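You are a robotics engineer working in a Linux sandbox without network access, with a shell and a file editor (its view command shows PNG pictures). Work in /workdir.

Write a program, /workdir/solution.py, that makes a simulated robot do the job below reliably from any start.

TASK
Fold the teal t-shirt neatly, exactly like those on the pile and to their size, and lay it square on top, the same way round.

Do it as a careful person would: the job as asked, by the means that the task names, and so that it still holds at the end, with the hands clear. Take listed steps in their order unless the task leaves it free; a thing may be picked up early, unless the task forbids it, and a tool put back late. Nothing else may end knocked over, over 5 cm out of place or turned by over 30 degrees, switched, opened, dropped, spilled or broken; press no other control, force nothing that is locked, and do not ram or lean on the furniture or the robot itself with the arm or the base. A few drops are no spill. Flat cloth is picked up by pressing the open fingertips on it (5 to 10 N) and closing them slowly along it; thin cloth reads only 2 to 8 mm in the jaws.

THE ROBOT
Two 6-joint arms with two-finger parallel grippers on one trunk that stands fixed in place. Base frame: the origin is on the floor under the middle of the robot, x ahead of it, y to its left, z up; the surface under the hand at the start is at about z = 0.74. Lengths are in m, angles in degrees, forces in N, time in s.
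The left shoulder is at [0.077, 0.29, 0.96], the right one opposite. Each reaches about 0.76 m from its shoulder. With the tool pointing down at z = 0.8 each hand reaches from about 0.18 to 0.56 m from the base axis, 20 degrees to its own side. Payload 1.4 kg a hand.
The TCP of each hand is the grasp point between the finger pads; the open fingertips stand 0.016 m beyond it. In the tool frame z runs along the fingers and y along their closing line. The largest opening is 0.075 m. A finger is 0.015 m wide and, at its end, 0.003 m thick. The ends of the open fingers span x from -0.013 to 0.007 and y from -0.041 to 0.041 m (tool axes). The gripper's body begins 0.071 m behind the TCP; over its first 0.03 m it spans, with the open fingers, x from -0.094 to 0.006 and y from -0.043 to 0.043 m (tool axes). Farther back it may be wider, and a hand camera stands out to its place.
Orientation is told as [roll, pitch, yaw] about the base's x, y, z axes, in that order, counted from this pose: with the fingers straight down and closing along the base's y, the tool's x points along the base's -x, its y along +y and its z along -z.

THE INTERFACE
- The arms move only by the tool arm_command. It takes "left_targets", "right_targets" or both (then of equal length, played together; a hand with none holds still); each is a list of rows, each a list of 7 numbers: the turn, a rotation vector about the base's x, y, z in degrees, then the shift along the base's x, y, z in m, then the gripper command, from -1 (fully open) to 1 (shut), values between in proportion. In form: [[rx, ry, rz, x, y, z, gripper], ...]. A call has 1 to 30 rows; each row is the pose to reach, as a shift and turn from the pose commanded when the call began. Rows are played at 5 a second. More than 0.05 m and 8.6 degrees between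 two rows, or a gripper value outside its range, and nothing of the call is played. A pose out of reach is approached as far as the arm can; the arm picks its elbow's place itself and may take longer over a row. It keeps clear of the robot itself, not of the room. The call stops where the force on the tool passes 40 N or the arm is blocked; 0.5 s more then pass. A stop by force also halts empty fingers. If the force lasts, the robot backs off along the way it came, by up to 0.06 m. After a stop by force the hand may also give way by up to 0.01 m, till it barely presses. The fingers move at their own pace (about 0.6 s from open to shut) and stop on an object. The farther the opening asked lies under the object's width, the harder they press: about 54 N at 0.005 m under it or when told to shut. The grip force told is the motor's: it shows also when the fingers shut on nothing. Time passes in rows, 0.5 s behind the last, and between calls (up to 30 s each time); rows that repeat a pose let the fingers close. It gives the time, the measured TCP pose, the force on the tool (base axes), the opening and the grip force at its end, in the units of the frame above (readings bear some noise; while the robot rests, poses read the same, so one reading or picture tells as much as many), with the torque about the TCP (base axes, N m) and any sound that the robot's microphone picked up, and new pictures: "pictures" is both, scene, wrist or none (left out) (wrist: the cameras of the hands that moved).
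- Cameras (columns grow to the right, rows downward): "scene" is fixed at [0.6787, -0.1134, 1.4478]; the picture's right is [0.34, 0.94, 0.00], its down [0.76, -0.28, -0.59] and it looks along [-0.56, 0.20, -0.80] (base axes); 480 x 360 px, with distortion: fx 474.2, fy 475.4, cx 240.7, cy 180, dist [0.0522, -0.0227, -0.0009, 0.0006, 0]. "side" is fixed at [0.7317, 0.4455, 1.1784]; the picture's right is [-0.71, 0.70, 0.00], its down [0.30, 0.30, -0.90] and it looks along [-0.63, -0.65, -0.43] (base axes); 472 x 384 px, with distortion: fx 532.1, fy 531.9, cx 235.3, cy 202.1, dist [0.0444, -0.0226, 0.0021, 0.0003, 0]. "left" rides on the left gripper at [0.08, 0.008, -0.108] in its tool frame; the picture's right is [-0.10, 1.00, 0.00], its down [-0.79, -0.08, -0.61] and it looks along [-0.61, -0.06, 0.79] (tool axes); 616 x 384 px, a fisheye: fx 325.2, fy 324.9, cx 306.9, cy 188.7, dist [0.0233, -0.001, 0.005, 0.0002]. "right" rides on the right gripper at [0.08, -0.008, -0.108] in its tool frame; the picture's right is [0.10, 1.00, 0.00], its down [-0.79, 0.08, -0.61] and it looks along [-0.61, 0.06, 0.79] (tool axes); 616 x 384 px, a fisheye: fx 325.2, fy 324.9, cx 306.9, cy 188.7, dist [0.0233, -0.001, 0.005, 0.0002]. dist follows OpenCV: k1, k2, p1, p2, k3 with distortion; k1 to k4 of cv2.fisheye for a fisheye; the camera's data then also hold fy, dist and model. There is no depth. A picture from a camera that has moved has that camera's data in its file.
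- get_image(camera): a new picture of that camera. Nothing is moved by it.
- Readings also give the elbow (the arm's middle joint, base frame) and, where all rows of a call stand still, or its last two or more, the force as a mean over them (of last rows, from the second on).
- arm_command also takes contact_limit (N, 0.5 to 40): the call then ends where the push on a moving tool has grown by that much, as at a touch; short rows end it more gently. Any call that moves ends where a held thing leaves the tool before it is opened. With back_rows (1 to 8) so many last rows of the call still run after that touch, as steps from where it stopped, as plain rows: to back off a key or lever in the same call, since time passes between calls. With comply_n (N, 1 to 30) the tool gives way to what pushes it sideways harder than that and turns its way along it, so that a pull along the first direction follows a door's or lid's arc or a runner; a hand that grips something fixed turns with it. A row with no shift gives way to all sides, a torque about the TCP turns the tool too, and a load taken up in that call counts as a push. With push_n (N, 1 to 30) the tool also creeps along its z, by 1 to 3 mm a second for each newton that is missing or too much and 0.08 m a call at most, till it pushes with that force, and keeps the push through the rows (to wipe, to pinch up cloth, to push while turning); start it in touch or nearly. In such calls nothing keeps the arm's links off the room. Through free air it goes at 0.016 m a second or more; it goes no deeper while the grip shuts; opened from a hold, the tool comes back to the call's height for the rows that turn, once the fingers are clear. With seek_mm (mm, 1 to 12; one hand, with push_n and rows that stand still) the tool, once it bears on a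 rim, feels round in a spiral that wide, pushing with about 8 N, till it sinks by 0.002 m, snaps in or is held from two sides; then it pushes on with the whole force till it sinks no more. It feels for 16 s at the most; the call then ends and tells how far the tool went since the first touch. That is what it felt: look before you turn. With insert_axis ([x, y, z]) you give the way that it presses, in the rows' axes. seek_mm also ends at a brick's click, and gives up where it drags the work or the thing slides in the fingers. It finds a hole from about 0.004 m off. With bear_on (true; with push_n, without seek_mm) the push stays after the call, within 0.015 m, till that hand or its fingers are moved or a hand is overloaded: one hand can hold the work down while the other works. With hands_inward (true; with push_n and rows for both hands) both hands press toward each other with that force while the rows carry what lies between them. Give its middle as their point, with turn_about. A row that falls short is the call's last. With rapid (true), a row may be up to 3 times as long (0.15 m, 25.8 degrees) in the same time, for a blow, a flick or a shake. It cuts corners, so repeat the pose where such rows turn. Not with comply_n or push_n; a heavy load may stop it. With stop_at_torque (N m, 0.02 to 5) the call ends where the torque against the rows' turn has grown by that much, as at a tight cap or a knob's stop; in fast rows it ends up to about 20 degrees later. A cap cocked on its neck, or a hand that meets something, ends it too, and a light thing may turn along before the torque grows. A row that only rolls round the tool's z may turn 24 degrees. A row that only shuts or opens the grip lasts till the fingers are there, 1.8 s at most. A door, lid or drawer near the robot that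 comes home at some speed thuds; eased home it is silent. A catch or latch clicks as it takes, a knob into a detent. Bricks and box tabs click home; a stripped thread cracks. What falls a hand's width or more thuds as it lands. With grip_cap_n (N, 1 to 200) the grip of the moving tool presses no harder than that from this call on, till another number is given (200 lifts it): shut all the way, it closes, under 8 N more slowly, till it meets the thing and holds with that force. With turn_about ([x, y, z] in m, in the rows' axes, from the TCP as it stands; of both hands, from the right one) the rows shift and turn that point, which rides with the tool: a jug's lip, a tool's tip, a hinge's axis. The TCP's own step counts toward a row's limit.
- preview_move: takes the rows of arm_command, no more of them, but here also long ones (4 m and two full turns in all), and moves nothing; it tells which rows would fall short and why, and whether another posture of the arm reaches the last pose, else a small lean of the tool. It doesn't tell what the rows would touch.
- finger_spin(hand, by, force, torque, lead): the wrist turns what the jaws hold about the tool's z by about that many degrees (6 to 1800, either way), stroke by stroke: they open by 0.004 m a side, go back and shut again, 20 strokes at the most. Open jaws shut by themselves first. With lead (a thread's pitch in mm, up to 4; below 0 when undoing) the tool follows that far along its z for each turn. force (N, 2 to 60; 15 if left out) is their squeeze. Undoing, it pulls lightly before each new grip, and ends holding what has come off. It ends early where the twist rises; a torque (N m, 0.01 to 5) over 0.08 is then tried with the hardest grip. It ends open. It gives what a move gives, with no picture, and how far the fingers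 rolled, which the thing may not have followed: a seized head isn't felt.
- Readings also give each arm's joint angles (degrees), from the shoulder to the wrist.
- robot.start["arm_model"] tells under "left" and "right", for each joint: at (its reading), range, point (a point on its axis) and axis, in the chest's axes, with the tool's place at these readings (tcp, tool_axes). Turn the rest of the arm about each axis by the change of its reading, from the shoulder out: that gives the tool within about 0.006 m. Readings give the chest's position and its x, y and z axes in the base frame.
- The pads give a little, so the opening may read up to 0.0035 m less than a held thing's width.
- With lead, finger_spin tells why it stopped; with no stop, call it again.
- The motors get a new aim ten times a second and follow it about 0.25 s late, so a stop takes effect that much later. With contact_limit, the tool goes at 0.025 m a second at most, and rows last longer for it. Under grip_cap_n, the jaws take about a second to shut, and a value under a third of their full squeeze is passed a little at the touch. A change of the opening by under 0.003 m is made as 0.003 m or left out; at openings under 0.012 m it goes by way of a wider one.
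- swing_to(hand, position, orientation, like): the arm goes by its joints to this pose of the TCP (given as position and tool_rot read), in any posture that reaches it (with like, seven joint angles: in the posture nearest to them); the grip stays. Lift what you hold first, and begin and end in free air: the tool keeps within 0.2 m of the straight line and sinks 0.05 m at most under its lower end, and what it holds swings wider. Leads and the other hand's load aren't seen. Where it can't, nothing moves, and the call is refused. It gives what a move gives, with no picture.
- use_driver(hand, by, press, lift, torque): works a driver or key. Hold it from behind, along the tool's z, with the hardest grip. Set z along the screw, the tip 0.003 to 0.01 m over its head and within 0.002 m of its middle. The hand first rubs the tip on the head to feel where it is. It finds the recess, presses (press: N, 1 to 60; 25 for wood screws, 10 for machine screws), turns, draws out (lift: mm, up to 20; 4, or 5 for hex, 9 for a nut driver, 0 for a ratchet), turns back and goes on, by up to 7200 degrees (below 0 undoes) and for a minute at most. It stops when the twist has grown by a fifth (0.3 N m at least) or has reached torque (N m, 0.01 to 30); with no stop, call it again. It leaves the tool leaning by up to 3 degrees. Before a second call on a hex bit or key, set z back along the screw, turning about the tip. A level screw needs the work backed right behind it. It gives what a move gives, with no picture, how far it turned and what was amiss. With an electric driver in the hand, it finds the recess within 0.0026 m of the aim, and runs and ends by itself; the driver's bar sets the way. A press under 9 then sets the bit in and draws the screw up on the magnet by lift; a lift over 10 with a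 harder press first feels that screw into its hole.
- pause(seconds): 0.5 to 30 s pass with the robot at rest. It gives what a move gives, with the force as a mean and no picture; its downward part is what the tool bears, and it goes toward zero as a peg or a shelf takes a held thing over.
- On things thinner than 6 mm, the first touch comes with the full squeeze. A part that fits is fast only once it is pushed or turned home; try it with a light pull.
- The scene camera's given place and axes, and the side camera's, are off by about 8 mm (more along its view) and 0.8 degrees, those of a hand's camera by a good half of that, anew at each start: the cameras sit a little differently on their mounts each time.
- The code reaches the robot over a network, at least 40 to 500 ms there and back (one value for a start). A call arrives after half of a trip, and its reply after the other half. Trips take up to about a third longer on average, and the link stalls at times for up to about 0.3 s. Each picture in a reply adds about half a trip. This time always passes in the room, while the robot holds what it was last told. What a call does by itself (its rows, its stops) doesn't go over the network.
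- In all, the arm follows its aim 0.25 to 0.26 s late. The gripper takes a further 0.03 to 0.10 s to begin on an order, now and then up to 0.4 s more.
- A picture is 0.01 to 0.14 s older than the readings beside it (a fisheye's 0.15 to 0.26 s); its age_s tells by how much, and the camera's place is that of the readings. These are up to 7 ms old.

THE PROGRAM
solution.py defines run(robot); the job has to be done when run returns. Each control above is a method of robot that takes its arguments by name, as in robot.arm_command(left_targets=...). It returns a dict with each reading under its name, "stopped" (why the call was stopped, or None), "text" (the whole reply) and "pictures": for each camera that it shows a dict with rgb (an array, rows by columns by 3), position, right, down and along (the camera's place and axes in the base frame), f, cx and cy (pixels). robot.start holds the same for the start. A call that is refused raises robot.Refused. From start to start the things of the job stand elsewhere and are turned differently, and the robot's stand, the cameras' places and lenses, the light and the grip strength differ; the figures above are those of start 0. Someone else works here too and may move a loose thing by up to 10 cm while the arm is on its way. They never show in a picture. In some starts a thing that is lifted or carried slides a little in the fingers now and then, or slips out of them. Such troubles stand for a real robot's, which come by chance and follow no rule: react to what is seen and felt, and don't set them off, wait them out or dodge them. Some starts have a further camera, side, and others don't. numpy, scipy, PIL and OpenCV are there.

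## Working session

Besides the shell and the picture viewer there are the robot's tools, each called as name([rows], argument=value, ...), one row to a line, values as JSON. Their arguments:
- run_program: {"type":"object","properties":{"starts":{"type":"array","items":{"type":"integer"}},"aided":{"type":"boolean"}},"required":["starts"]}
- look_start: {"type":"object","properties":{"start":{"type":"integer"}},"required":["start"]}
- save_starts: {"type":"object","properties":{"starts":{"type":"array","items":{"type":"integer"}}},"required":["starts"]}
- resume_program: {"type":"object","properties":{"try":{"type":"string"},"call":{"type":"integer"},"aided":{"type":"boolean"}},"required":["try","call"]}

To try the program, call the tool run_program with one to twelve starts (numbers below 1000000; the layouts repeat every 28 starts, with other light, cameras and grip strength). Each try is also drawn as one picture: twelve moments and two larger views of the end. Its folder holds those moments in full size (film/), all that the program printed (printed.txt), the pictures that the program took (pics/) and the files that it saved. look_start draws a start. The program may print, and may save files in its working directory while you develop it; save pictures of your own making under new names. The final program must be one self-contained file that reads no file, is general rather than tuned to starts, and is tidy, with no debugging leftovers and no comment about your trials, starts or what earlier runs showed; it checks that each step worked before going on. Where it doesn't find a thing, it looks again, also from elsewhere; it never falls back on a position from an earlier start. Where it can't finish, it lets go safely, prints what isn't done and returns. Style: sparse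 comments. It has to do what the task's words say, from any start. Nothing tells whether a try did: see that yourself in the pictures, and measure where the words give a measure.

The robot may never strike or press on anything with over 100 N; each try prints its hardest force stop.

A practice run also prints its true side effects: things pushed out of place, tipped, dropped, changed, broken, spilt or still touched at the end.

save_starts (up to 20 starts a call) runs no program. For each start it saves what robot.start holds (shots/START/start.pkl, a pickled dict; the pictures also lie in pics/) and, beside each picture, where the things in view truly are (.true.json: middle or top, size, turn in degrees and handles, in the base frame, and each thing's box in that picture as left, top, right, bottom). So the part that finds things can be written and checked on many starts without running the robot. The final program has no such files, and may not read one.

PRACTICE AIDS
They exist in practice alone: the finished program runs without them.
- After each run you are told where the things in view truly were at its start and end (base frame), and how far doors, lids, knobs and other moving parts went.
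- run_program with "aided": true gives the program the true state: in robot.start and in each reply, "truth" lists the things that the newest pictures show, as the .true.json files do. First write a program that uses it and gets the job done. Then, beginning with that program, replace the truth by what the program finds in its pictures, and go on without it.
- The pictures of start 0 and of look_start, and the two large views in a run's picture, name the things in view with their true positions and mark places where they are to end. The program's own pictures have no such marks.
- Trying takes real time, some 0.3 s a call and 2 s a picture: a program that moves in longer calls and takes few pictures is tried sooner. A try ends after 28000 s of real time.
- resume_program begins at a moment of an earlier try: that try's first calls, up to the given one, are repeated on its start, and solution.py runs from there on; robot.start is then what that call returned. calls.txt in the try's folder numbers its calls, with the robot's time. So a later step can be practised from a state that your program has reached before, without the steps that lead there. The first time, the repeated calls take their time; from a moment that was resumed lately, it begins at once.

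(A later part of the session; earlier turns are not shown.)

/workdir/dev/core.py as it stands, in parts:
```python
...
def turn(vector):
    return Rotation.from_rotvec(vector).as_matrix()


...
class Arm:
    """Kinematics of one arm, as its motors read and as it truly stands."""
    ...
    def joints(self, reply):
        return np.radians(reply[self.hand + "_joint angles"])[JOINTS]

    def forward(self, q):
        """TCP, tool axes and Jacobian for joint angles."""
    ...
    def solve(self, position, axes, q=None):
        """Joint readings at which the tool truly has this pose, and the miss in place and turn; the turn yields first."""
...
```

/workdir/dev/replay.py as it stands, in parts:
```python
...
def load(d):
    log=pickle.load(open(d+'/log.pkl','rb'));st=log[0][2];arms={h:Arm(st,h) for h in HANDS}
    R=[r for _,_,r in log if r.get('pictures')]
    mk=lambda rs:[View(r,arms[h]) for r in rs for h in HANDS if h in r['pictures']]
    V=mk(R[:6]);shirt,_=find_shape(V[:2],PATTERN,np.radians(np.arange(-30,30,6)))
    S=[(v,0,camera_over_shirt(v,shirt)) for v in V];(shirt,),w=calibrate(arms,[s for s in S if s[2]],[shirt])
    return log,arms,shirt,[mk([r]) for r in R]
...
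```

```bash
cd /workdir/dev && cat pile.py survey.py devlog.py hooks.py var.py b.sh mk.py ed.py sheets.py
```

```text
# ---------------------------------------------------------------- the pile and the table

class Pile:
    """The pile's top shirt: a frame at the middle of its lower fold that points to the collar, its size and height."""

    def __init__(self, frame, size, top):
        self.frame, self.size, self.top = frame, size, top
        self.middle = frame.at(size[0] / 2, 0, top)
        self.outline = frame.world(box(*size))

    def shadow(self, views):
        """The outline of the table's part that the pile hides from these views."""
        corners = [self.outline] + [v.position[:2] + (self.outline - v.position[:2]) * (v.position[2] - TABLE)
                                    / max(v.position[2] - self.top, 0.05) for v in views]
        return cv2.convexHull(np.vstack(corners).astype(np.float32), clockwise=True)[:, 0].astype(float)


def side_of(point):
    return "left" if point[1] > 0 else "right"


def print_on(view, points):
    """Where white print shows among points on teal cloth."""
    red = view.sample(view.rgb[..., 0], points)
    return (red > 2 * np.median(red) + 15) & (view.sample(view.warmth, points) < 0.8 * np.median(view.warmth[view.wood]))


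def views_over(robot, middle):
    """Two views down on a place, from either side of it."""
    hand = side_of(middle)
    out = middle - robot.arms[hand].points[0]
    frame = Frame(*middle[:2], np.arctan2(out[1], out[0]))
    return [robot.look({hand: Aim(frame.at(0, s * 0.02, middle[2] + 0.19), frame.tool(-90 * s, -8))})[0]
            for s in (SIDE[hand], -SIDE[hand])]


def level_of(views, middle):
    """The height at which two views of a place agree best."""
    span = np.arange(-0.07, 0.07, 0.002)

    def likeness(z):
        a, b = (v.sample(v.grey, Frame(*middle[:2], 0).grid(span, span, z)) for v in views)
        both = (a > 0) & (b > 0)
        return np.corrcoef(a[both], b[both])[0, 1] if both.mean() > 0.2 else -1

    return max(np.arange(TABLE + 0.01, TABLE + 0.16, 0.002), key=likeness)


def measure_pile(views, middle, shirt):
    """The pile from two views down on it; None if it does not show."""
    top = level_of(views, middle)
    frame, score = Cover(views, top - 0.01, shirt).find(box(*FOLDED), np.arange(-90, 90, 4))
    fit = fit_shape(rims(views, top - 0.006), box, frame, FOLDED, (0.003, 0.003), top_only=True)
    note("pile", score, top, fit and fit[1])  # dev
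    if score < 0.5 or fit is None:
        return None
    frame, size = fit
    u, v = np.arange(0.015, size[0] - 0.015, 0.002), np.arange(-0.07, 0.07, 0.002)
    ink = sum(print_on(view, frame.grid(u, v, top)) for view in views).sum(1)
    if ink @ (u - size[0] / 2) > 0:  # the print lies below the collar, toward the fold
        frame = frame.moved(size[0], 0, np.pi)
    return Pile(frame, size, top)


def find_pile(robot, views, shirt):
    """Looks for the pile beside the shirt's outline, from farther out each time."""
    for y, yaw in ((0.36, 10), (0.5, 35), (0.2, 0)):
        views += robot.look({hand: Aim([0.28, SIDE[hand] * y, 1.0], orientation(0, 0, SIDE[hand] * yaw)) for hand in HANDS})
        frame, score = Cover(views, TABLE + 0.04, shirt).find(box(*FOLDED), np.arange(-90, 90, 10))
        middle = frame.at(FOLDED[0] / 2, 0, TABLE + 0.06)
        pile = score > 0.35 and measure_pile(views_over(robot, middle), middle, shirt)
        if pile:
            return pile
    raise Unfinished("the pile was not found")


class Table:
    """How far each place lies inside the table's top."""

    STEP = 0.005

    def __init__(self, views, shirt):
        grid, votes = table_grid(self.STEP, TABLE), 0
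        for view in views:
            warm = view.warmth > 0.6 * np.percentile(view.warmth[view.wood], 75)
            kind = np.where(view.teal, 1, np.where(warm, 1, -1) * (view.grey > 70))
            votes = votes + view.sample(kind, grid) / np.linalg.norm(grid - view.position, axis=2) ** 3
        top = cv2.morphologyEx(np.uint8((votes > 0) | covered(grid, shirt)), cv2.MORPH_CLOSE, np.ones((5, 5), np.uint8))
        self.corner, self.depths = grid[0, 0, :2], self.STEP * cv2.distanceTransform(top, cv2.DIST_L2, 3)

    def depth(self, points):
        cells = np.clip(np.round((points - self.corner) / self.STEP).astype(int), 0, np.array(self.depths.shape) - 1)
        return self.depths[cells[..., 0], cells[..., 1]]


# ---------------------------------------------------------------- finding the shirt

# Hand poses for the calibration: x, y on the hand's side, z, lean, twist.
SURVEY = [(.27, .14, .98, 0, 0), (.30, .11, .86, 0, 10), (.40, .27, .90, 0, 0), (.53, .24, .90, 25, 0), (.27, .20, .90, 18, -15)]


def facing(hand, target, x, y, z, lean, twist):
    """A pose on the hand's own side from which its camera faces a point."""
    tip = np.array([x, SIDE[hand] * y, z])
    out = tip - [0.06, SIDE[hand] * 0.3, z]
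    bearing = np.arctan2(out[1], out[0])
    heading = np.arctan2(*(target[:2] - tip[:2])[::-1]) + SIDE[hand] * np.radians(twist)
    heading = bearing + np.clip(wrap(heading - bearing), -1.9, 1.9)
    return Aim(tip, turn(heading * UP) @ TOOL_DOWN).tilted(np.cross(out, UP) / np.linalg.norm(out), lean)


def survey(robot):
    """Finds the flat shirt and calibrates both arms on its outline; gives its frame and the views."""
    views = [View(robot.reply, arm) for arm in robot.arms.values()]
    for y in (0.14, 0.3, 0.2, None):
        shirt, score = Cover(views, CLOTH).find(PATTERN, np.arange(-180, 180, 6))
        if score > 0.5:
            for pose in SURVEY:
                views += robot.look({hand: facing(hand, shirt.at(0.2, 0), *pose) for hand in HANDS})
            shirt = calibrate(robot.arms, views, shirt)
            for hand in HANDS:
                robot.refresh(hand)
            if shirt:
                return shirt, views
        if y:
            views = robot.look({hand: Aim([0.28, SIDE[hand] * y, 1.0], TOOL_DOWN) for hand in HANDS})
    raise Unfinished("no flat teal t-shirt was found")


def flat():
    return PATTERN


def one_side(low, high):
    return np.vstack([[0, low], [SHOULDER, high], PATTERN[7:]])


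def both_sides(start, low, high, collar):
    return np.vstack([[start, low], [SHOULDER, high], PATTERN[7:12] + [0, collar], [SHOULDER, -high], [start, -low]])


# The stages of the fold: outline, its sizes and their slack, the height of the rim.
STAGES = {"flat": (flat, (), (), CLOTH),
          "one side": (one_side, (.093, .093), (.005, .005), CLOTH + .002),
          "strip": (both_sides, (0, .093, .093, 0), (.003, .005, .005, .003), CLOTH + .006),
          "packet": (both_sides, (.21, .093, .093, 0), (.008, .005, .005, .003), CLOTH + .011)}


class Shirt:
    """The shirt as it lies: its stage, the frame of its flat pattern and its outline in that frame."""

    def __init__(self, stage, frame, sizes=()):
        self.stage, self.frame, self.sizes = stage, frame, sizes
        self.shape, self.level = STAGES[stage][0](*sizes), STAGES[stage][3]
        self.outline = frame.world(self.shape)

    def still_there(self, views, pile):
        off = np.abs(nearest_edge(rims(views, self.level, pile.shadow(views))[0][:, :2], self.outline)[0])
        note("still", (off < 0.015).sum(), (off < 0.12).sum())  # dev
        return (off < 0.015).sum() >= 0.6 * (off < 0.12).sum()


def recognise(views, pile, angle):
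    """The stage that fits the views best, and the area that does not fit it."""
    hidden, found = pile.shadow(views), []
    for stage, (outline, sizes, slack, level) in STAGES.items():
        cover = Cover(views, level, hidden)
        frame, score = cover.find(outline(*sizes), np.degrees(angle) + np.arange(-40, 41, 4))
        fit = score > 0.3 and fit_shape(rims(views, level, hidden), outline, frame, sizes, slack)
        if fit:
            shirt = Shirt(stage, *fit)
            found.append((shirt, cover.misfit(shirt.outline)))
    note("stages", [(s.stage, round(m * 1e4)) for s, m in found])  # dev
    return min(found, key=lambda pair: pair[1], default=(None, np.inf))


def overview(robot, frame, u=0.19):
    return robot.look({hand: Aim(frame.at(u, side * 0.19, 0.97), frame.tool(-80 * side)) for hand, side in SIDE.items()})


def locate(robot, pile, frame):
    """Looks at the shirt where it should be, then again over where it is."""
    for u in (0.19, 0.19, 0.08, 0.28):
        views = overview(robot, frame, u)
        shirt, misfit = recognise(views, pile, frame.angle)
        picture(views, shirt, frame)  # dev
        if shirt and misfit < 0.006 and shirt.frame.gap(frame, shirt.shape) < 0.08:
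            return shirt
        frame = shirt.frame if shirt else frame
    raise Unfinished("the shirt does not lie as any stage of the fold should")


import time as _time, pickle as _pickle
class Logged:
    def __init__(s,robot):
        s.r=robot;s.start=robot.start;s.Refused=robot.Refused;s.log=[('start',{},robot.start)];s.f=open('trace.txt','w');s.n=0
    def say(s,*a): print(*a,file=s.f,flush=True)
    def __getattr__(s,name):
        def call(**kw):
            t=_time.time();r=getattr(s.r,name)(**kw);s.n+=1;s.log.append((name,kw,r))
            line='#%d %s t=%s wall %.0f %s'%(s.n,name,r.get('t'),_time.time()-t,r.get('stopped') or '')
            for h in HANDS:
                if h+'_targets' in kw and name=='arm_command':
                    line+=' | %s n%d %s F%s w%.1f g%.0f'%(h[0],len(kw[h+'_targets']),np.round(r[h+'_position'],3).tolist(),np.round(r[h+'_contact_force']).astype(int).tolist(),r[h+'_gripper_width']*1e3,r[h+'_grip_force'])
            for l in r['text'].split('\n'):
                k=l.split(':')[0]
                if not any(k.endswith(x) for x in ('position','tool_rot','force','torque','width','angles','elbow','axes','z of')) and k!='t': line+='\n      ! '+l[:250]
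            s.say(line);return r
        return call
    def truth(s):
        for _,_,r in s.log[::-1]:
            for t in r.get('truth') or []:
                if t['name']=='teal t-shirt': return t
    def save(s): _pickle.dump(s.log,open('log.pkl','wb'))
def layout(robot):
    c=[t for t in robot.start['truth'] if t['name']=='teal t-shirt'][0]['centre'][:2]
    L=[[0.448,0.027],[0.503,0.077],[0.555,0.153],[0.432,0.071],[0.507,0.106],[0.485,0.113],[0.513,-0.094],[0.464,0.094],[0.537,0.097],[0.464,0.131],[0.484,0.074],[0.457,0.138],[0.48,-0.055],[0.474,0.005],[0.477,-0.042],[0.476,0.078],[0.574,0.123],[0.448,0.002],[0.487,0.001],[0.486,-0.007],[0.458,0.11],[0.516,0.046],[0.519,0.052],[0.537,0.06],[0.49,0.125],[0.423,-0.094],[0.44,0.122],[0.494,-0.035]]
    return int(np.linalg.norm(np.array(L)-c,axis=1).argmin())

def topview(views,frame,name,z=CLOTH,lines=(),half=0.28,top=0.5,low=-0.06):
    u,v=np.meshgrid(np.arange(top,low,-0.001),np.arange(half,-half,-0.001),indexing='ij')
    P=np.dstack([frame.world(np.dstack([u,v])),np.full_like(u,z)]);ims=[]
    for w in views:
        im=w.sample(w.rgb,P).astype(np.uint8)[:,:,::-1].copy()
        for l in lines: cv2.polylines(im,[np.int32(np.c_[(half-np.array(l)[:,1])*1000,(top-np.array(l)[:,0])*1000])],True,(0,0,255),1)
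        ims.append(im)
    cv2.imwrite(name+'.png',np.hstack(ims))
def tr(raw,frame,tag=''):
    t=raw.truth()
    if t: raw.say('TRUTH',tag,{k:((frame.local(np.array(v))*1000).round().astype(int).tolist() if k in('own_corners','neck') else v) for k,v in t.items() if k not in('name','corners','box')})
def run(raw):
    raw=Logged(raw);np.set_printoptions(suppress=True,linewidth=200,precision=4)
    try: experiment(raw)
    except Exception:
        import traceback;raw.say(traceback.format_exc());print(traceback.format_exc().strip().split("\n")[-1][-100:])
    finally: raw.save()

P={};RAW=[];SHOTS={}
def note(*a): RAW[0].say('>',*a)
def rect(view,frame,z,u0,u1,half,res=0.00125,lines=()):
    g=frame.grid(np.arange(u1,u0,-res),np.arange(half,-half,-res),z);im=view.sample(view.rgb,g).astype(np.uint8)[:,:,::-1].copy()
    for l in lines: cv2.polylines(im,[np.int32(np.c_[half-l[:,1],u1-l[:,0]]/res)],True,(0,0,255),1)
    return im
def picture(views,shirt,frame):
    st=shirt.stage if shirt else 'none';f=shirt.frame if shirt else frame;z=shirt.level+0.004 if shirt else CLOTH;L=[shirt.shape] if shirt else []
    u0,half={'packet':(0.16,0.14),'strip':(-0.04,0.14)}.get(st,(-0.04,0.3));res=0.001 if st=='packet' else 0.0016
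    a,b=(rect(v,f,z,u0,0.47,half,res,L) for v in views);k=a.shape[1]//2;im=np.hstack([a[:,:k],b[:,k:]])
    cv2.imwrite(st.replace(' ','')+'.png',im);SHOTS[st]=im;t=RAW[0].truth()
    if t and st in('strip','packet'): note('TRUE',st,t['top_z'],(f.local(np.array(t['own_corners']+[t['neck']]))*1e3).round().astype(int).tolist())
def eye(robot,h,p,target,lean):
    p=np.array(p);return robot.near(h,Aim(p,turn(np.arctan2(*(target-p)[1::-1])*UP)@orientation(0,-lean,0)))
def snapu(robot,h,name):
    r=robot.robot.get_image(camera=h);SHOTS[name]=r['pictures'][h]['rgb'][::-1,::-1,::-1][60:,128:488].copy()
def hanging(robot,hand,pile,name):
    if not P.get('watch'): return
    if name=='hang': return
    a=robot.aims[hand].tip
    robot.travel({'left':eye(robot,'left',[0.25,-0.02,0.98],a,50)});snapu(robot,'left',name)
def ending(robot,pile):
    h=side_of(pile.middle);views=views_over(robot,pile.middle+0.02*UP);top=level_of(views,pile.middle)
    B=[box(*pile.size)];SHOTS['end']=np.hstack([rect(v,pile.frame,pile.top+0.02,-0.05,0.26,0.14,0.001,B) for v in views])
    m=pile.middle;robot.travel({h:robot.near(h,Aim([0.25,-0.5,1.05],TOOL_DOWN))})
    robot.travel({'left':eye(robot,'left',[m[0]+0.02,max(m[1]+0.24,-0.17),0.87],m,42)});snapu(robot,'left','side')
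    t=RAW[0].truth()
    if t:
        p=max([t for _,_,r in RAW[0].log for t in r.get('truth') or [] if t['name'].startswith('folded')][::-1],key=lambda t:t['centre'][2])
        f=Frame(*p['centre'][:2],np.radians(p['yaw']+90));L=lambda k:(f.local(np.array(t[k]))*1e3).round().astype(int).tolist()
        note('TRUE end top',t['top_z'],'c',L('centre'),'neck',L('neck'),'cor',L('corners'),'own',L('own_corners'),t['lies_open'],'pile',(f.local(pile.middle)*1e3).round(),round(top-pile.top,3))
def sheet():
    ims=[SHOTS[k] for k in('flat','strip','packet','ready','end','side') if k in SHOTS]
    if ims: cv2.imwrite('sheet.png',np.hstack([cv2.resize(i,(int(i.shape[1]*260/i.shape[0]),260),interpolation=cv2.INTER_AREA) for i in ims]))
def experiment(raw):
    RAW.append(raw);P.update(VARIANTS.get(None,{}));P.update(VARIANTS.get(number(raw),{}))
    try: fold_and_stack(Robot(raw))
    finally: sheet()
VARIANTS={}
cd /workdir/dev; python3 mk.py core.py motion.py pile.py survey.py job.py devlog.py hooks.py var.py
import sys,pickle,glob,os
keys={}
for f in glob.glob('/workdir/shots/*/start.pkl'):
    p=pickle.load(open(f,'rb'));keys[tuple(map(float,list(p['left_joint angles'][:4])+list(p['right_joint angles'][:4])))]=int(f.split('/')[-2])
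src=''.join(open('/workdir/dev/'+n).read() for n in sys.argv[1:])
src+='\nKEYS=%r\ndef number(raw):\n    p=raw.start;k=np.array(list(p["left_joint angles"][:4])+list(p["right_joint angles"][:4]));return KEYS[min(KEYS,key=lambda c:np.abs(k-c).sum())]\n'%keys
open('/workdir/solution.py','w').write(src);compile(src,'s','exec');print(len(keys),'keys')
def sub(f,a,b,n=1):
    s=open('/workdir/dev/'+f).read();assert a in s,(f,a[:60]);open('/workdir/dev/'+f,'w').write(s.replace(a,b) if n==0 else s.replace(a,b,n))
def between(f,a,b,new):
    s=open('/workdir/dev/'+f).read();i=s.index(a);j=s.index(b,i+1) if b else len(s);open('/workdir/dev/'+f,'w').write(s[:i]+new+s[j:])
import sys,glob,os,re,cv2,numpy as np
R=sorted(os.listdir('/workdir/runs'))[-1][:3];pat=sys.argv[1] if len(sys.argv)>1 else 'TRUE end|SHIRT (strip|packet)'
ds=sorted(glob.glob(f'/workdir/runs/{R}_start*'),key=lambda d:int(d.split('start')[1]));ims=[]
for d in ds:
    n=d.split('start')[1]
    if os.path.exists(d+'/trace.txt'):
        for l in open(d+'/trace.txt'):
            if re.search(pat+r'|Error|>.Unfinished|! [^ts]|^#.*(stop|force|block)',l): print(n,l.strip()[:210])
    if os.path.exists(d+'/sheet.png'):
        im=cv2.imread(d+'/sheet.png');cv2.putText(im,n,(3,18),0,0.7,(0,0,255),2);ims.append(im)
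w=max(i.shape[1] for i in ims);c=max(1,2000//w);ims=[np.pad(i,((0,2),(0,w-i.shape[1]),(0,0))) for i in ims]
while len(ims)%c: ims.append(ims[0]*0)
cv2.imwrite('/tmp/g.png',np.vstack([np.hstack(ims[i:i+c]) for i in range(0,len(ims),c)]))
```

```bash
cd /workdir && ls runs | tail -12; ls runs/020_start7 runs/020_start7/film; grep -n -i "stop" runs/020_start7/calls.txt | head -20; cat runs/020_start7/printed.txt | tail -30
```

```text
019_start0
019_start1
019_start16
019_start19
019_start2
019_start25
020_start0
020_start1
020_start10
020_start2
020_start25
020_start7
runs/020_start7:
calls.txt
film
film.png
flat.png
log.pkl
oneside.png
packet.png
pics
printed.txt
sheet.png
solution.py
strip.png
trace.txt

runs/020_start7/film:
00_0s.png
01_11s.png
02_29s.png
03_42s.png
04_60s.png
05_75s.png
06_97s.png
07_110s.png
08_133s.png
09_151s.png
10_182s.png
11_198s.png
```

```bash
cd /workdir && cut -c1-230 runs/020_start7/trace.txt | grep -v "^> st\|^> TRUE" | sed -n '20,110p'
```

```text
#18 arm_command t=47.5 wall 2  | l n23 [0.376, 0.264, 0.993] F[-2, 2, -1] w75.0 g0 | r n23 [0.461, -0.104, 0.993] F[-5, -3, -2] w75.0 g0
#19 arm_command t=48.7 wall 2  | l n2 [0.376, 0.264, 0.993] F[-2, 1, 0] w75.0 g0 | r n2 [0.461, -0.104, 0.993] F[-3, -2, -2] w75.0 g0
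> SHIRT flat [239.  40.] 13.3 [] inf 0.095
> slide [ 0.36  0.11  0.04 -0.11] [17. 47.] -15.0
#20 arm_command t=53.3 wall 2  | l n12 [0.591, 0.223, 0.844] F[-6, 1, 0] w75.0 g0 | r n12 [0.305, -0.057, 0.827] F[4, 2, -1] w75.0 g0
#21 arm_command t=54.4 wall 2  | l n2 [0.594, 0.222, 0.822] F[-24, 3, -6] w75.0 g0 | r n2 [0.305, -0.057, 0.827] F[2, 1, -1] w75.0 g0
#22 arm_command t=55.3 wall 1 stopped in row 1 (left hand): the force on the tool passed its limit at 40 N (the readings are from after the stop); the commanded pose is now the measured one | l n12 [0.567, 0.225, 0.786] F[-26, 3, 
      ! stops so far: 1, the hardest at 40 N
      ! stopped in row 1 (left hand): the force on the tool passed its limit at 40 N (the readings are from after the stop); the commanded pose is now the measured one
#23 arm_command t=56.8 wall 1 stopped in row 4 (left hand): the force on the tool passed its limit at 40 N (the readings are from after the stop); the commanded pose is now the measured one | l n4 [0.563, 0.225, 0.79] F[-6, 0, 0] 
      ! left hand out of reach, approached as far as the arm can: row 4 (row 4: the arm can't take that pose from this posture; short by 0.018 m and 1.0 degrees)
      ! stops so far: 2, the hardest at 40 N
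      ! stopped in row 4 (left hand): the force on the tool passed its limit at 40 N (the readings are from after the stop); the commanded pose is now the measured one
#24 arm_command t=60.1 wall 1  | l n13 [0.446, 0.27, 0.998] F[6, 0, 1] w75.0 g0 | r n13 [0.422, -0.107, 0.988] F[-3, -2, -2] w75.0 g0
      ! stops so far: 2, the hardest at 40 N
#25 arm_command t=61.3 wall 2  | l n2 [0.445, 0.27, 0.998] F[3, 0, 2] w75.0 g0 | r n2 [0.422, -0.107, 0.988] F[-3, -1, -2] w75.0 g0
      ! stops so far: 2, the hardest at 40 N
#26 arm_command t=63.5 wall 1  | l n3 [0.383, 0.264, 0.996] F[4, -1, 1] w75.0 g0 | r n3 [0.459, -0.103, 0.989] F[0, 1, 1] w75.0 g0
      ! stops so far: 2, the hardest at 40 N
#27 arm_command t=64.6 wall 2  | l n2 [0.383, 0.263, 0.996] F[4, 0, 1] w75.0 g0 | r n2 [0.459, -0.103, 0.988] F[-2, -3, -2] w75.0 g0
      ! stops so far: 2, the hardest at 40 N
> SHIRT flat [240.  40.] 13.0 [] inf 0.094
> slide [ 0.36  0.11  0.04 -0.11] [16. 48.] -15.0
#28 arm_command t=69.0 wall 2  | l n12 [0.565, 0.224, 0.841] F[-6, 1, -1] w75.0 g0 | r n12 [0.304, -0.059, 0.824] F[4, 2, -1] w75.0 g0
      ! stops so far: 2, the hardest at 40 N
#29 arm_command t=70.2 wall 2  | l n2 [0.569, 0.224, 0.846] F[-6, 0, 0] w75.0 g0 | r n2 [0.303, -0.059, 0.824] F[3, 1, -1] w75.0 g0
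      ! stops so far: 2, the hardest at 40 N
#30 arm_command t=73.3 wall 9  | l n11 [0.596, 0.192, 0.763] F[0, 1, 5] w74.9 g0 | r n11 [0.282, -0.026, 0.76] F[2, 0, 8] w74.9 g0
      ! stops so far: 2, the hardest at 40 N
#31 arm_command t=74.8 wall 5  | l n4 [0.605, 0.189, 0.849] F[-12, 4, -3] w75.0 g0 | r n4 [0.274, -0.025, 0.832] F[1, 0, -2] w75.0 g0
      ! stops so far: 2, the hardest at 40 N
#32 arm_command t=78.0 wall 2  | l n12 [0.443, 0.268, 0.994] F[6, -2, 2] w75.0 g0 | r n12 [0.422, -0.106, 0.988] F[-4, -3, -2] w75.0 g0
      ! stops so far: 2, the hardest at 40 N
#33 arm_command t=79.1 wall 2  | l n2 [0.444, 0.268, 0.994] F[6, -2, 2] w75.0 g0 | r n2 [0.422, -0.106, 0.988] F[-4, -1, -2] w75.0 g0
      ! stops so far: 2, the hardest at 40 N
> SHIRT flat [242.  87.] 0.1 [] 0.082 0.085
> side left 0.045 18.0 3.0
#34 arm_command t=83.7 wall 2  | l n11 [0.598, 0.327, 0.849] F[-5, 0, 0] w44.1 g0 | r n11 [0.322, -0.303, 0.985] F[2, 0, 1] w75.0 g0
      ! stops so far: 2, the hardest at 40 N
#35 arm_command t=84.8 wall 1  | l n2 [0.592, 0.327, 0.829] F[-28, -1, -5] w44.1 g0
      ! stops so far: 2, the hardest at 40 N
#36 arm_command t=85.7 wall 1 stopped in row 1 (left hand): the force on the tool passed its limit at 40 N (the readings are from after the stop); the commanded pose is now the measured one | l n11 [0.578, 0.326, 0.8] F[6, 2, -1] 
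      ! stops so far: 3, the hardest at 40 N
      ! stopped in row 1 (left hand): the force on the tool passed its limit at 40 N (the readings are from after the stop); the commanded pose is now the measured one
#37 arm_command t=87.1 wall 2  | l n2 [0.575, 0.326, 0.805] F[10, 1, 0] w74.5 g0 | r n2 [0.321, -0.303, 0.985] F[0, 1, -1] w75.0 g0
      ! stops so far: 3, the hardest at 40 N
> SHIRT flat [256.  84.] 0.9 [] 0.1 0.086
> side left 0.045 21.0 3.0
#38 arm_command t=89.5 wall 1  | l n2 [0.578, 0.328, 0.85] F[-5, 0, 0] w44.5 g0 | r n2 [0.324, -0.302, 0.986] F[-2, 0, -1] w75.0 g0
      ! stops so far: 3, the hardest at 40 N
#39 arm_command t=90.7 wall 1  | l n2 [0.578, 0.328, 0.85] F[-6, -1, -1] w44.5 g0
      ! stops so far: 3, the hardest at 40 N
#40 arm_command t=92.2 wall 3 stopped in row 4 (left hand): the force on the tool passed its limit at 40 N (the readings are from after the stop); the commanded pose is now the measured one | l n12 [0.558, 0.327, 0.768] F[4, 0, 2]
      ! stops so far: 4, the hardest at 40 N
      ! stopped in row 4 (left hand): the force on the tool passed its limit at 40 N (the readings are from after the stop); the commanded pose is now the measured one
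#41 arm_command t=93.8 wall 7 stopped in row 4 (left hand): the force on the tool passed its limit at 40 N (the readings are from after the stop); the commanded pose is now the measured one | l n5 [0.553, 0.327, 0.76] F[3, 1, 1] w
      ! stops so far: 5, the hardest at 40 N
      ! stopped in row 4 (left hand): the force on the tool passed its limit at 40 N (the readings are from after the stop); the commanded pose is now the measured one
#42 arm_command t=96.9 wall 4  | l n11 [0.457, 0.275, 0.999] F[6, 0, 3] w75.0 g0 | r n11 [0.445, -0.103, 0.989] F[-7, -4, -4] w75.0 g0
      ! stops so far: 5, the hardest at 40 N
#43 arm_command t=98.0 wall 2  | l n2 [0.454, 0.275, 0.996] F[4, 0, 2] w75.0 g0 | r n2 [0.445, -0.103, 0.989] F[-3, -3, -2] w75.0 g0
      ! stops so far: 5, the hardest at 40 N
> SHIRT flat [239.  85.] 0.7 [] 0.08 0.085
> side left 0.045 18.0 0.0
#44 arm_command t=102.3 wall 2  | l n11 [0.556, 0.325, 0.834] F[6, 1, -1] w44.1 g0 | r n11 [0.325, -0.301, 0.985] F[3, -1, 1] w75.0 g0
      ! stops so far: 5, the hardest at 40 N
#45 arm_command t=103.4 wall 1  | l n2 [0.555, 0.325, 0.833] F[2, 0, 0] w44.1 g0
      ! stops so far: 5, the hardest at 40 N
#46 arm_command t=106.7 wall 8  | l n12 [0.555, 0.315, 0.758] F[5, 1, 5] w1.9 g59
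      ! stops so far: 5, the hardest at 40 N
#47 arm_command t=109.6 wall 14  | l n11 [0.565, 0.069, 0.792] F[-1, 1, 2] w1.7 g59
      ! stops so far: 5, the hardest at 40 N
#48 arm_command t=111.9 wall 9  | l n8 [0.564, 0.027, 0.873] F[-7, 3, 0] w19.8 g0
      ! stops so far: 5, the hardest at 40 N
#49 arm_command t=115.1 wall 2  | l n12 [0.426, 0.27, 0.994] F[5, -1, 2] w74.9 g0 | r n12 [0.427, -0.104, 0.988] F[-4, -4, -2] w75.0 g0
      ! stops so far: 5, the hardest at 40 N
#50 arm_command t=116.2 wall 2  | l n2 [0.425, 0.27, 0.993] F[3, -1, 1] w74.9 g0 | r n2 [0.427, -0.104, 0.988] F[-2, -2, -3] w75.0 g0
      ! stops so far: 5, the hardest at 40 N
> SHIRT one side [242.  92.] 1.9 [81. 95.] 0.088 0.087
> side right 0.045 43.0 12.0
#51 arm_command t=120.4 wall 2  | l n11 [0.317, 0.296, 0.991] F[2, -1, 2] w74.9 g0 | r n11 [0.571, -0.135, 0.834] F[-2, 0, 0] w44.1 g0
      ! stops so far: 5, the hardest at 40 N
#52 arm_command t=121.7 wall 1  | r n2 [0.573, -0.134, 0.835] F[-5, -2, 0] w44.1 g0
      ! stops so far: 5, the hardest at 40 N
#53 arm_command t=124.9 wall 9  | r n12 [0.574, -0.123, 0.76] F[-2, -3, 5] w2.3 g59
      ! stops so far: 5, the hardest at 40 N
#54 arm_command t=127.9 wall 14  | r n11 [0.565, 0.115, 0.784] F[-2, -3, 2] w2.3 g58
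      ! stops so far: 5, the hardest at 40 N
#55 arm_command t=130.2 wall 10  | r n8 [0.552, 0.146, 0.836] F[1, 1, -1] w20.1 g0
      ! stops so far: 5, the hardest at 40 N
#56 arm_command t=133.4 wall 2  | l n12 [0.422, 0.284, 0.996] F[0, 1, 0] w74.9 g0 | r n12 [0.436, -0.091, 0.982] F[6, 4, 2] w75.0 g0
```

View /workdir/runs/020_start7/film.png

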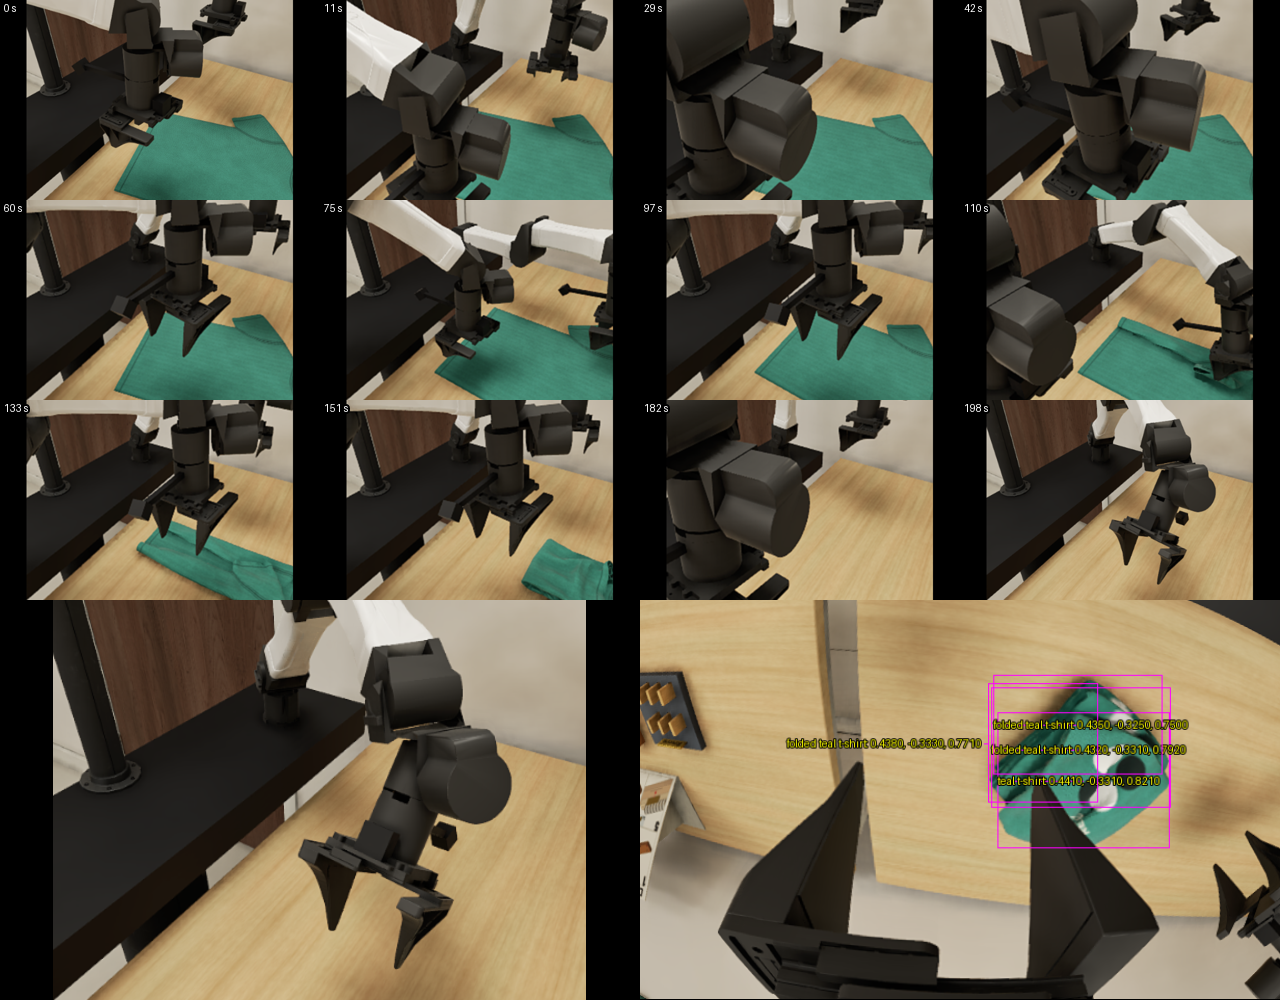

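```bash
cd /workdir && cat > /tmp/el.py <<'E'
import pickle,glob,numpy as np
rows=[]
for f in sorted(glob.glob('runs/0*/log.pkl')):
    try: L=pickle.load(open(f,'rb'))
    except Exception as e: continue
    for i,(n,kw,r) in enumerate(L):
        if n!='arm_command': continue
        for h in('left','right'):
            if h+'_targets' in kw:
                rows.append((r[h+'_joint angles'][3],np.linalg.norm(r[h+'_contact_force']),bool(r.get('stopped')) and h in r['stopped'],'out of reach' in r['text'] and h+' hand out' in r['text'],f[5:-8],i,h,r[h+'_position'][2]))
a=np.array([r[:4] for r in rows],float)
for lo in range(0,70,5):
    m=(a[:,0]>=lo)&(a[:,0]<lo+5)
    if m.any(): print(lo,m.sum(),np.percentile(a[m,1],[50,90,100]).round(),a[m,2].sum(),a[m,3].sum())
for r in rows:
    if r[0]<40: print(r[4:],r[0],round(r[1]),r[2],r[3])
print(pickle.load(open('shots/0/start.pkl','rb'))['arm_model']['left']['range'])
E
python3 /tmp/el.py | tail -70
```

```text
Traceback (most recent call last):
  File "/tmp/el.py", line 6, in <module>
    for i,(n,kw,r) in enumerate(L):
          ^^^^^^^^
ValueError: too many values to unpack (expected 3)
```

```bash
cd /workdir && sed -i 's/    for i,(n,kw,r) in enumerate(L):/    for i,e in enumerate(L):\n        if len(e)!=3: continue\n        n,kw,r=e/' /tmp/el.py && python3 /tmp/el.py | tail -70
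```

```text
('020_start2', 32, 'right', 0.8243) 23.6 7 False False
('020_start2', 33, 'right', 0.8233) 23.7 4 False False
('020_start2', 34, 'right', 0.7627) 25.9 9 False False
('020_start2', 36, 'right', 0.8488) 39.7 7 False False
('020_start2', 37, 'right', 0.9889) 30.1 7 False False
('020_start2', 38, 'right', 0.9876) 30.4 5 False False
('020_start2', 43, 'left', 0.8381) 24.1 7 False False
('020_start2', 43, 'right', 0.8653) 37.9 5 False False
('020_start2', 44, 'right', 0.9863) 29.0 3 False False
('020_start2', 45, 'right', 0.9862) 29.1 2 False False
('020_start2', 46, 'right', 0.8537) 37.1 10 False False
('020_start2', 47, 'right', 0.8539) 37.2 6 False False
('020_start2', 48, 'right', 0.9837) 37.6 2 False False
('020_start2', 49, 'right', 0.9838) 37.6 3 False False
('020_start2', 52, 'right', 0.7789) 22.9 8 False False
('020_start2', 53, 'right', 1.0797) 28.4 4 False False
('020_start2', 54, 'right', 1.0687) 31.0 2 False False
('020_start2', 57, 'right', 1.0413) 39.4 8 False False
('020_start2', 58, 'right', 1.0421) 39.0 6 False False
('020_start2', 59, 'right', 1.0282) 39.3 4 False False
('020_start2', 60, 'right', 1.0284) 39.3 1 False False
('020_start2', 62, 'left', 0.8456) 14.9 1 True False
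('020_start25', 20, 'right', 0.8384) 37.3 9 False False
('020_start25', 21, 'right', 0.8389) 36.4 5 False False
('020_start25', 22, 'right', 0.7603) 36.2 4 False False
('020_start25', 23, 'right', 0.8375) 24.0 4 False False
('020_start25', 26, 'left', 0.8328) 28.3 7 False False
('020_start25', 27, 'left', 0.8329) 28.2 4 False False
('020_start25', 28, 'left', 0.7574) 38.2 8 False False
('020_start25', 30, 'left', 0.836) 25.8 2 False False
('020_start25', 33, 'right', 0.836) 20.1 5 False False
('020_start25', 34, 'right', 0.8372) 19.9 2 False False
('020_start25', 35, 'right', 0.7582) 34.6 4 False False
('020_start25', 37, 'right', 0.8428) 19.7 2 False False
('020_start25', 44, 'left', 0.8479) 20.3 2 False False
('020_start25', 44, 'right', 0.8543) 15.0 2 False False
('020_start25', 51, 'right', 1.0489) 39.8 6 False False
('020_start25', 59, 'left', 0.8866) 27.5 1 False False
('020_start7', 20, 'left', 0.8437) 18.9 6 False False
('020_start7', 21, 'left', 0.8223) 23.6 25 False False
('020_start7', 22, 'left', 0.7862) 29.2 27 True False
('020_start7', 23, 'left', 0.7902) 29.6 6 True True
('020_start7', 28, 'left', 0.8413) 38.2 6 False False
('020_start7', 29, 'left', 0.8458) 36.9 6 False False
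('020_start7', 30, 'left', 0.7633) 33.7 5 False False
('020_start7', 31, 'left', 0.8488) 22.6 12 False False
('020_start7', 34, 'left', 0.8489) 21.5 5 False False
('020_start7', 35, 'left', 0.8293) 26.1 28 False False
('020_start7', 36, 'left', 0.8002) 28.2 6 True False
('020_start7', 37, 'left', 0.8047) 30.2 10 False False
('020_start7', 38, 'left', 0.8502) 27.1 5 False False
('020_start7', 39, 'left', 0.8501) 27.2 6 False False
('020_start7', 40, 'left', 0.7676) 29.1 4 True False
('020_start7', 41, 'left', 0.7598) 28.6 3 True False
('020_start7', 44, 'left', 0.8339) 36.4 6 False False
('020_start7', 45, 'left', 0.8328) 36.4 2 False False
('020_start7', 46, 'left', 0.758) 31.8 7 False False
('020_start7', 48, 'left', 0.8729) 26.1 7 False False
('020_start7', 51, 'right', 0.8344) 34.7 2 False False
('020_start7', 52, 'right', 0.8348) 34.2 5 False False
('020_start7', 53, 'right', 0.7596) 18.0 6 False False
('020_start7', 55, 'right', 0.8364) 14.2 2 False False
('020_start7', 62, 'left', 0.8656) 34.7 7 False False
('020_start7', 62, 'right', 0.8528) 27.5 6 False False
('020_start7', 65, 'right', 0.8443) 38.6 1 False False
('020_start7', 66, 'right', 0.844) 38.6 4 False False
('020_start7', 67, 'right', 0.7661) 21.0 7 False False
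('020_start7', 68, 'right', 1.0607) 33.1 4 False False
('020_start7', 69, 'right', 1.0573) 26.1 6 False False
[[-148.0, 173.0], [-88.0, 118.0], [0.0, 0.0], [2.0, 175.0], [-88.0, 88.0], [2.0, 178.0], [-118.0, 118.0]]
```

```bash
cd /workdir && cat > /tmp/el2.py <<'E'
import pickle,numpy as np
np.set_printoptions(suppress=True,precision=3,linewidth=200)
L=pickle.load(open('runs/020_start7/log.pkl','rb'))
for i in [19,20,21,22,23,28,29,30,31,34,35,36,37,38,39,40,41,44,45]:
    n,kw,r=L[i]
    print(i,r['left_joint angles'],r['left_position'],r['left_tool_rot'],r['left_contact_force'],r['left_wrist_torque'],r['left_elbow'],np.array(kw['left_targets'][-1]))
print(L[22][2]['text'])
E
python3 /tmp/el2.py
```

```text
19 [12.9, 11.9, 0.0, 88.2, 76.3, 89.7, -54.4] [0.3755, 0.2637, 0.993] [2.8, -2.4, -67.3] [-2.5, 1.0, 0.2] [0.02, -0.01, 0.05] [0.132, 0.2831, 1.2179] [ 0.  0.  0.  0.  0.  0. -1.]
20 [7.0, 73.2, 0.0, 18.9, 74.2, 90.7, 19.0] [0.5908, 0.2226, 0.8437] [-3.9, -13.2, 12.5] [-5.5, 0.8, -0.5] [-0.04, -0.55, -0.04] [0.3309, 0.267, 1.0359] [-6.213 -1.812 80.044  0.185 -0.035 -0.157 -1.   ]
21 [7.0, 73.3, 0.0, 23.6, 69.5, 90.7, 19.0] [0.5939, 0.2223, 0.8223] [-3.8, -13.0, 12.5] [-24.1, 3.0, -5.6] [-0.11, -0.89, -0.04] [0.3309, 0.267, 1.0359] [ 0.  0.  0.  0.  0.  0. -1.]
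22 [7.1, 74.6, 0.0, 29.2, 69.7, 90.7, 19.0] [0.5672, 0.2249, 0.7862] [-1.4, -6.4, 12.1] [-26.4, 3.4, -3.0] [0.0, -0.05, -0.01] [0.332, 0.2659, 1.0301] [  3.875  -1.268 -14.306   0.     -0.033  -0.078  -1.   ]
23 [7.0, 74.0, 0.0, 29.6, 70.8, 90.7, 19.0] [0.5631, 0.2253, 0.7902] [-1.2, -5.6, 12.0] [-6.2, 0.2, -0.4] [0.01, -0.07, -0.02] [0.3321, 0.2661, 1.033] [ 0.125  1.322  0.105 -0.015  0.002  0.065 -1.   ]
28 [7.1, 63.7, 0.0, 38.2, 67.8, 90.4, 18.9] [0.5653, 0.2239, 0.8413] [-3.0, -9.9, 12.1] [-6.2, 0.7, -0.9] [0.0, -0.04, -0.06] [0.315, 0.2679, 1.0769] [-8.532 -3.915 79.536  0.185 -0.038 -0.157 -1.   ]
29 [7.1, 63.8, 0.0, 36.9, 68.1, 90.4, 18.9] [0.569, 0.2238, 0.8458] [-3.3, -10.7, 12.2] [-6.2, 0.1, -0.4] [-0.06, 0.01, -0.06] [0.315, 0.2679, 1.0769] [ 0.  0.  0.  0.  0.  0. -1.]
30 [11.3, 75.0, 0.0, 33.7, 56.1, 91.9, 8.6] [0.5965, 0.1918, 0.7633] [-0.4, -15.3, -2.4] [0.3, 1.4, 5.1] [-0.26, 0.05, -0.05] [0.3302, 0.246, 1.0281] [  2.929  -5.269 -14.796   0.029  -0.036  -0.091  -1.   ]
31 [11.5, 71.1, 0.0, 22.6, 67.1, 92.0, 8.6] [0.6053, 0.1886, 0.8488] [-1.0, -19.4, -2.3] [-11.5, 3.5, -3.4] [-0.03, -0.05, -0.03] [0.3239, 0.246, 1.0459] [-1.044 -5.005 -0.002  0.013 -0.003  0.104 -1.   ]
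34 [-2.8, 71.3, 0.0, 21.5, 72.0, 89.3, -3.6] [0.5976, 0.3269, 0.8489] [0.3, -15.2, -1.0] [-5.2, -0.2, -0.5] [0.05, -0.6, 0.02] [0.33, 0.313, 1.045] [-6.597 -1.842 81.824  0.125  0.058 -0.159 -0.173]
35 [-2.8, 71.2, 0.0, 26.1, 69.6, 89.3, -3.6] [0.5917, 0.3269, 0.8293] [0.1, -13.1, -0.9] [-27.9, -1.3, -5.3] [0.06, -0.76, 0.01] [0.33, 0.313, 1.045] [ 0.     0.     0.     0.     0.     0.    -0.173]
36 [-2.8, 73.5, 0.0, 28.2, 69.4, 89.3, -3.8] [0.5785, 0.3263, 0.8002] [-0.1, -9.0, -1.0] [6.1, 1.5, -1.0] [0.03, -0.03, -0.03] [0.3329, 0.313, 1.035] [ 10.82    7.287 -78.966  -0.161  -0.054   0.163  -1.   ]
37 [-2.7, 71.9, 0.0, 30.2, 69.3, 89.3, -3.8] [0.5751, 0.3255, 0.8047] [-0.2, -8.6, -1.1] [9.9, 1.3, -0.3] [0.0, 0.04, -0.01] [0.3311, 0.313, 1.0418] [ 0.  0.  0.  0.  0.  0. -1.]
38 [-2.9, 68.2, 0.0, 27.1, 73.3, 89.5, -2.9] [0.578, 0.3275, 0.8502] [0.1, -11.3, 0.0] [-4.7, -0.4, -0.4] [0.0, -0.07, 0.01] [0.325, 0.314, 1.058] [ 0.206 -0.749  1.333 -0.003  0.003  0.035 -0.173]
39 [-2.9, 68.2, 0.0, 27.2, 73.3, 89.5, -2.9] [0.5779, 0.3275, 0.8501] [0.1, -11.3, 0.0] [-5.6, -1.2, -0.6] [-0.01, -0.07, -0.02] [0.325, 0.314, 1.058] [ 0.     0.     0.     0.     0.     0.    -0.173]
40 [-3.2, 76.9, 0.0, 29.1, 70.9, 89.1, -3.0] [0.5575, 0.3271, 0.7676] [-0.8, -3.1, 0.2] [4.1, 0.1, 1.6] [-0.11, 0.0, 0.0] [0.337, 0.315, 1.0199] [-0.309  7.234  0.301 -0.01  -0.019 -0.109  1.   ]
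41 [-3.2, 78.1, 0.0, 28.6, 71.6, 89.2, -2.7] [0.5526, 0.3274, 0.7598] [-0.7, -1.7, 0.5] [2.7, 0.8, 1.1] [-0.06, 0.06, 0.0] [0.3381, 0.3162, 1.014] [ 0.618 -2.093  0.119  0.003  0.001  0.06  -0.173]
44 [-2.7, 65.5, 0.0, 36.4, 71.5, 89.7, -3.6] [0.5555, 0.325, 0.8339] [0.1, -6.6, -0.9] [6.0, 0.7, -0.6] [-0.05, 0.05, -0.02] [0.3199, 0.312, 1.069] [-4.98  -0.246 78.973  0.106  0.054 -0.162 -0.173]
45 [-2.7, 65.6, 0.0, 36.4, 71.5, 89.6, -3.6] [0.5554, 0.3251, 0.8328] [0.0, -6.4, -0.9] [2.0, 0.1, -0.2] [-0.02, 0.06, -0.03] [0.3199, 0.312, 1.069] [ 0.     0.     0.     0.     0.     0.    -0.173]
t: 55.3
left_position: [0.5672, 0.2249, 0.7862]
left_tool_rot: [-1.4, -6.4, 12.1]
left_contact_force: [-26.4, 3.4, -3.0]
left_wrist_torque: [0.0, -0.05, -0.01]
left_gripper_width: 0.075
left_grip_force: 0.1
left_joint angles: [7.1, 74.6, 0.0, 29.2, 69.7, 90.7, 19.0]
left_elbow: [0.332, 0.2659, 1.0301]
right_position: [0.3054, -0.0572, 0.8268]
right_tool_rot: [1.7, -0.1, 12.5]
right_contact_force: [-0.9, -0.8, 0.1]
right_wrist_torque: [0.03, 0.01, -0.01]
right_gripper_width: 0.075
right_grip_force: 0.0
right_joint angles: [40.6, 31.2, 0.0, 100.7, 47.2, 88.5, 28.0]
right_elbow: [0.179, -0.198, 1.1859]
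left joints allow a turn about the tool's z of: [140.0, -100.0]
right joints allow a turn about the tool's z of: [90.0, -150.0]
chest position: [0.0001, 0.0001, 0.96]
chest axes: [[1.0, 0.0, 0.0], [0.0, 1.0, 0.0], [0.0, 0.0, 1.0]]
stops so far: 1, the hardest at 40 N
stopped in row 1 (left hand): the force on the tool passed its limit at 40 N (the readings are from after the stop); the commanded pose is now the measured one
```

```bash
cd /workdir && cat > /tmp/el3.py <<'E'
import pickle,numpy as np,sys,cv2
exec(open('dev/core.py').read())
np.set_printoptions(suppress=True,precision=3,linewidth=200)
L=pickle.load(open('runs/020_start7/log.pkl','rb'))
A=Arm(L[0][2],'left');A.range[2,0]=0.03
for i in (20,28,34):
    r=L[i-1][2];q=A.joints(r);p,ax,_=A.forward(q);print(i,p,r['left_position'])
    for row in L[i][1]['left_targets']:
        q,m,t=A.solve(p+row[3:6],turn(np.radians(row[:3]))@ax,q);print('  ',np.degrees(q).round(1),(p+row[3:6]),round(m,4))
    print('  got',np.degrees(A.joints(L[i][2])).round(1),A.forward(A.joints(L[i][2]))[0],L[i][2]['left_position'])
ims=[L[21][2]['pictures']['left']['rgb'][:,:,::-1],L[35][2]['pictures']['left']['rgb'][:,:,::-1]]
s=L[0][2]['pictures'];print(s.keys())
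cv2.imwrite('/tmp/a.png',np.vstack([np.hstack(ims),np.hstack([s['left']['rgb'][:,:,::-1],cv2.resize(s['scene']['rgb'][:,:,::-1],(616,384))])]))
E
python3 /tmp/el3.py
```

```text
20 [0.376 0.264 0.993] [0.3755, 0.2637, 0.993]
   [ 12.4  17.   82.6  76.5  89.8 -48.2] [0.395 0.26  0.989] 0.0
   [ 11.9  22.1  77.1  76.8  89.9 -42.1] [0.414 0.256 0.983] 0.0
   [ 11.3  27.1  71.5  77.   89.9 -35.9] [0.432 0.252 0.975] 0.0
   [ 10.8  32.2  66.   77.2  90.  -29.7] [0.45  0.248 0.965] 0.0
   [ 10.3  37.2  60.6  77.4  90.1 -23.6] [0.467 0.244 0.954] 0.0
   [  9.8  42.2  55.1  77.6  90.2 -17.4] [0.484 0.241 0.941] 0.0
   [  9.3  47.2  49.8  77.7  90.3 -11.2] [0.499 0.238 0.926] 0.0
   [ 8.7 52.1 44.5 77.8 90.3 -5.1] [0.514 0.235 0.91 ] 0.0
   [ 8.2 57.  39.4 77.8 90.4  1.1] [0.528 0.233 0.893] 0.0
   [ 7.7 61.7 34.7 77.6 90.5  7.3] [0.54  0.231 0.874] 0.0
   [ 7.2 66.1 30.4 77.2 90.6 13.4] [0.551 0.23  0.855] 0.0
   [ 6.6 70.  27.2 76.2 90.7 19.6] [0.56  0.229 0.835] 0.0
  got [ 7.  73.2 18.9 74.2 90.7 19. ] [0.591 0.223 0.844] [0.5908, 0.2226, 0.8437]
28 [0.383 0.264 0.995] [0.3826, 0.2634, 0.9956]
   [ 11.8  18.2  80.9  77.2  89.  -49. ] [0.4   0.26  0.989] 0.0
   [ 11.4  22.5  76.6  76.5  89.1 -42.8] [0.417 0.256 0.981] 0.0
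   [ 10.9  26.8  72.4  75.8  89.1 -36.6] [0.434 0.252 0.972] 0.0
   [ 10.4  31.2  68.2  75.1  89.2 -30.4] [0.45  0.249 0.962] 0.0
   [ 10.   35.5  64.   74.4  89.3 -24.2] [0.467 0.245 0.95 ] 0.0
   [  9.5  39.8  59.9  73.7  89.3 -18. ] [0.483 0.241 0.937] 0.0
   [  9.   44.1  55.7  73.   89.4 -11.8] [0.498 0.238 0.923] 0.0
   [ 8.6 48.4 51.6 72.3 89.5 -5.6] [0.514 0.235 0.908] 0.0
   [ 8.1 52.6 47.5 71.5 89.6  0.6] [0.528 0.232 0.892] 0.0
   [ 7.7 56.9 43.5 70.7 89.8  6.8] [0.542 0.229 0.875] 0.0
   [ 7.2 61.2 39.5 69.9 89.9 13. ] [0.555 0.227 0.857] 0.0
   [ 6.7 65.4 35.5 69.1 90.  19.2] [0.568 0.226 0.839] 0.0
  got [ 7.1 63.7 38.2 67.8 90.4 18.9] [0.565 0.224 0.841] [0.5653, 0.2239, 0.8413]
34 [0.444 0.268 0.994] [0.444, 0.2679, 0.9942]
   [  9.3  31.   63.4  82.9  89.1 -65.5] [0.459 0.272 0.986] 0.0
   [  8.   35.6  58.4  82.9  88.9 -59.3] [0.474 0.277 0.976] 0.0
   [  6.8  40.1  53.5  83.   88.8 -53.2] [0.487 0.281 0.964] 0.0
   [  5.5  44.7  48.5  83.   88.7 -47. ] [0.501 0.286 0.952] 0.0
   [  4.2  49.3  43.4  83.1  88.5 -40.8] [0.513 0.291 0.938] 0.0
   [  3.   54.   38.2  83.2  88.4 -34.5] [0.524 0.297 0.923] 0.0
   [  1.7  58.7  32.9  83.4  88.4 -28.3] [0.535 0.302 0.907] 0.0
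   [  0.4  63.8  26.9  83.9  88.3 -22.1] [0.545 0.308 0.89 ] 0.0
   [ -0.8  69.6  19.4  85.2  88.2 -15.9] [0.554 0.314 0.873] 0.0
   [-2.  74.5 13.7 85.2 88.2 -9.7] [0.562 0.32  0.854] 0.0
   [-3.3 76.6 13.7 82.4 88.2 -3.4] [0.569 0.327 0.836] 0.0001
  got [-2.8 71.3 21.5 72.  89.3 -3.6] [0.598 0.327 0.849] [0.5976, 0.3269, 0.8489]
dict_keys(['scene', 'right', 'left', 'side'])
```

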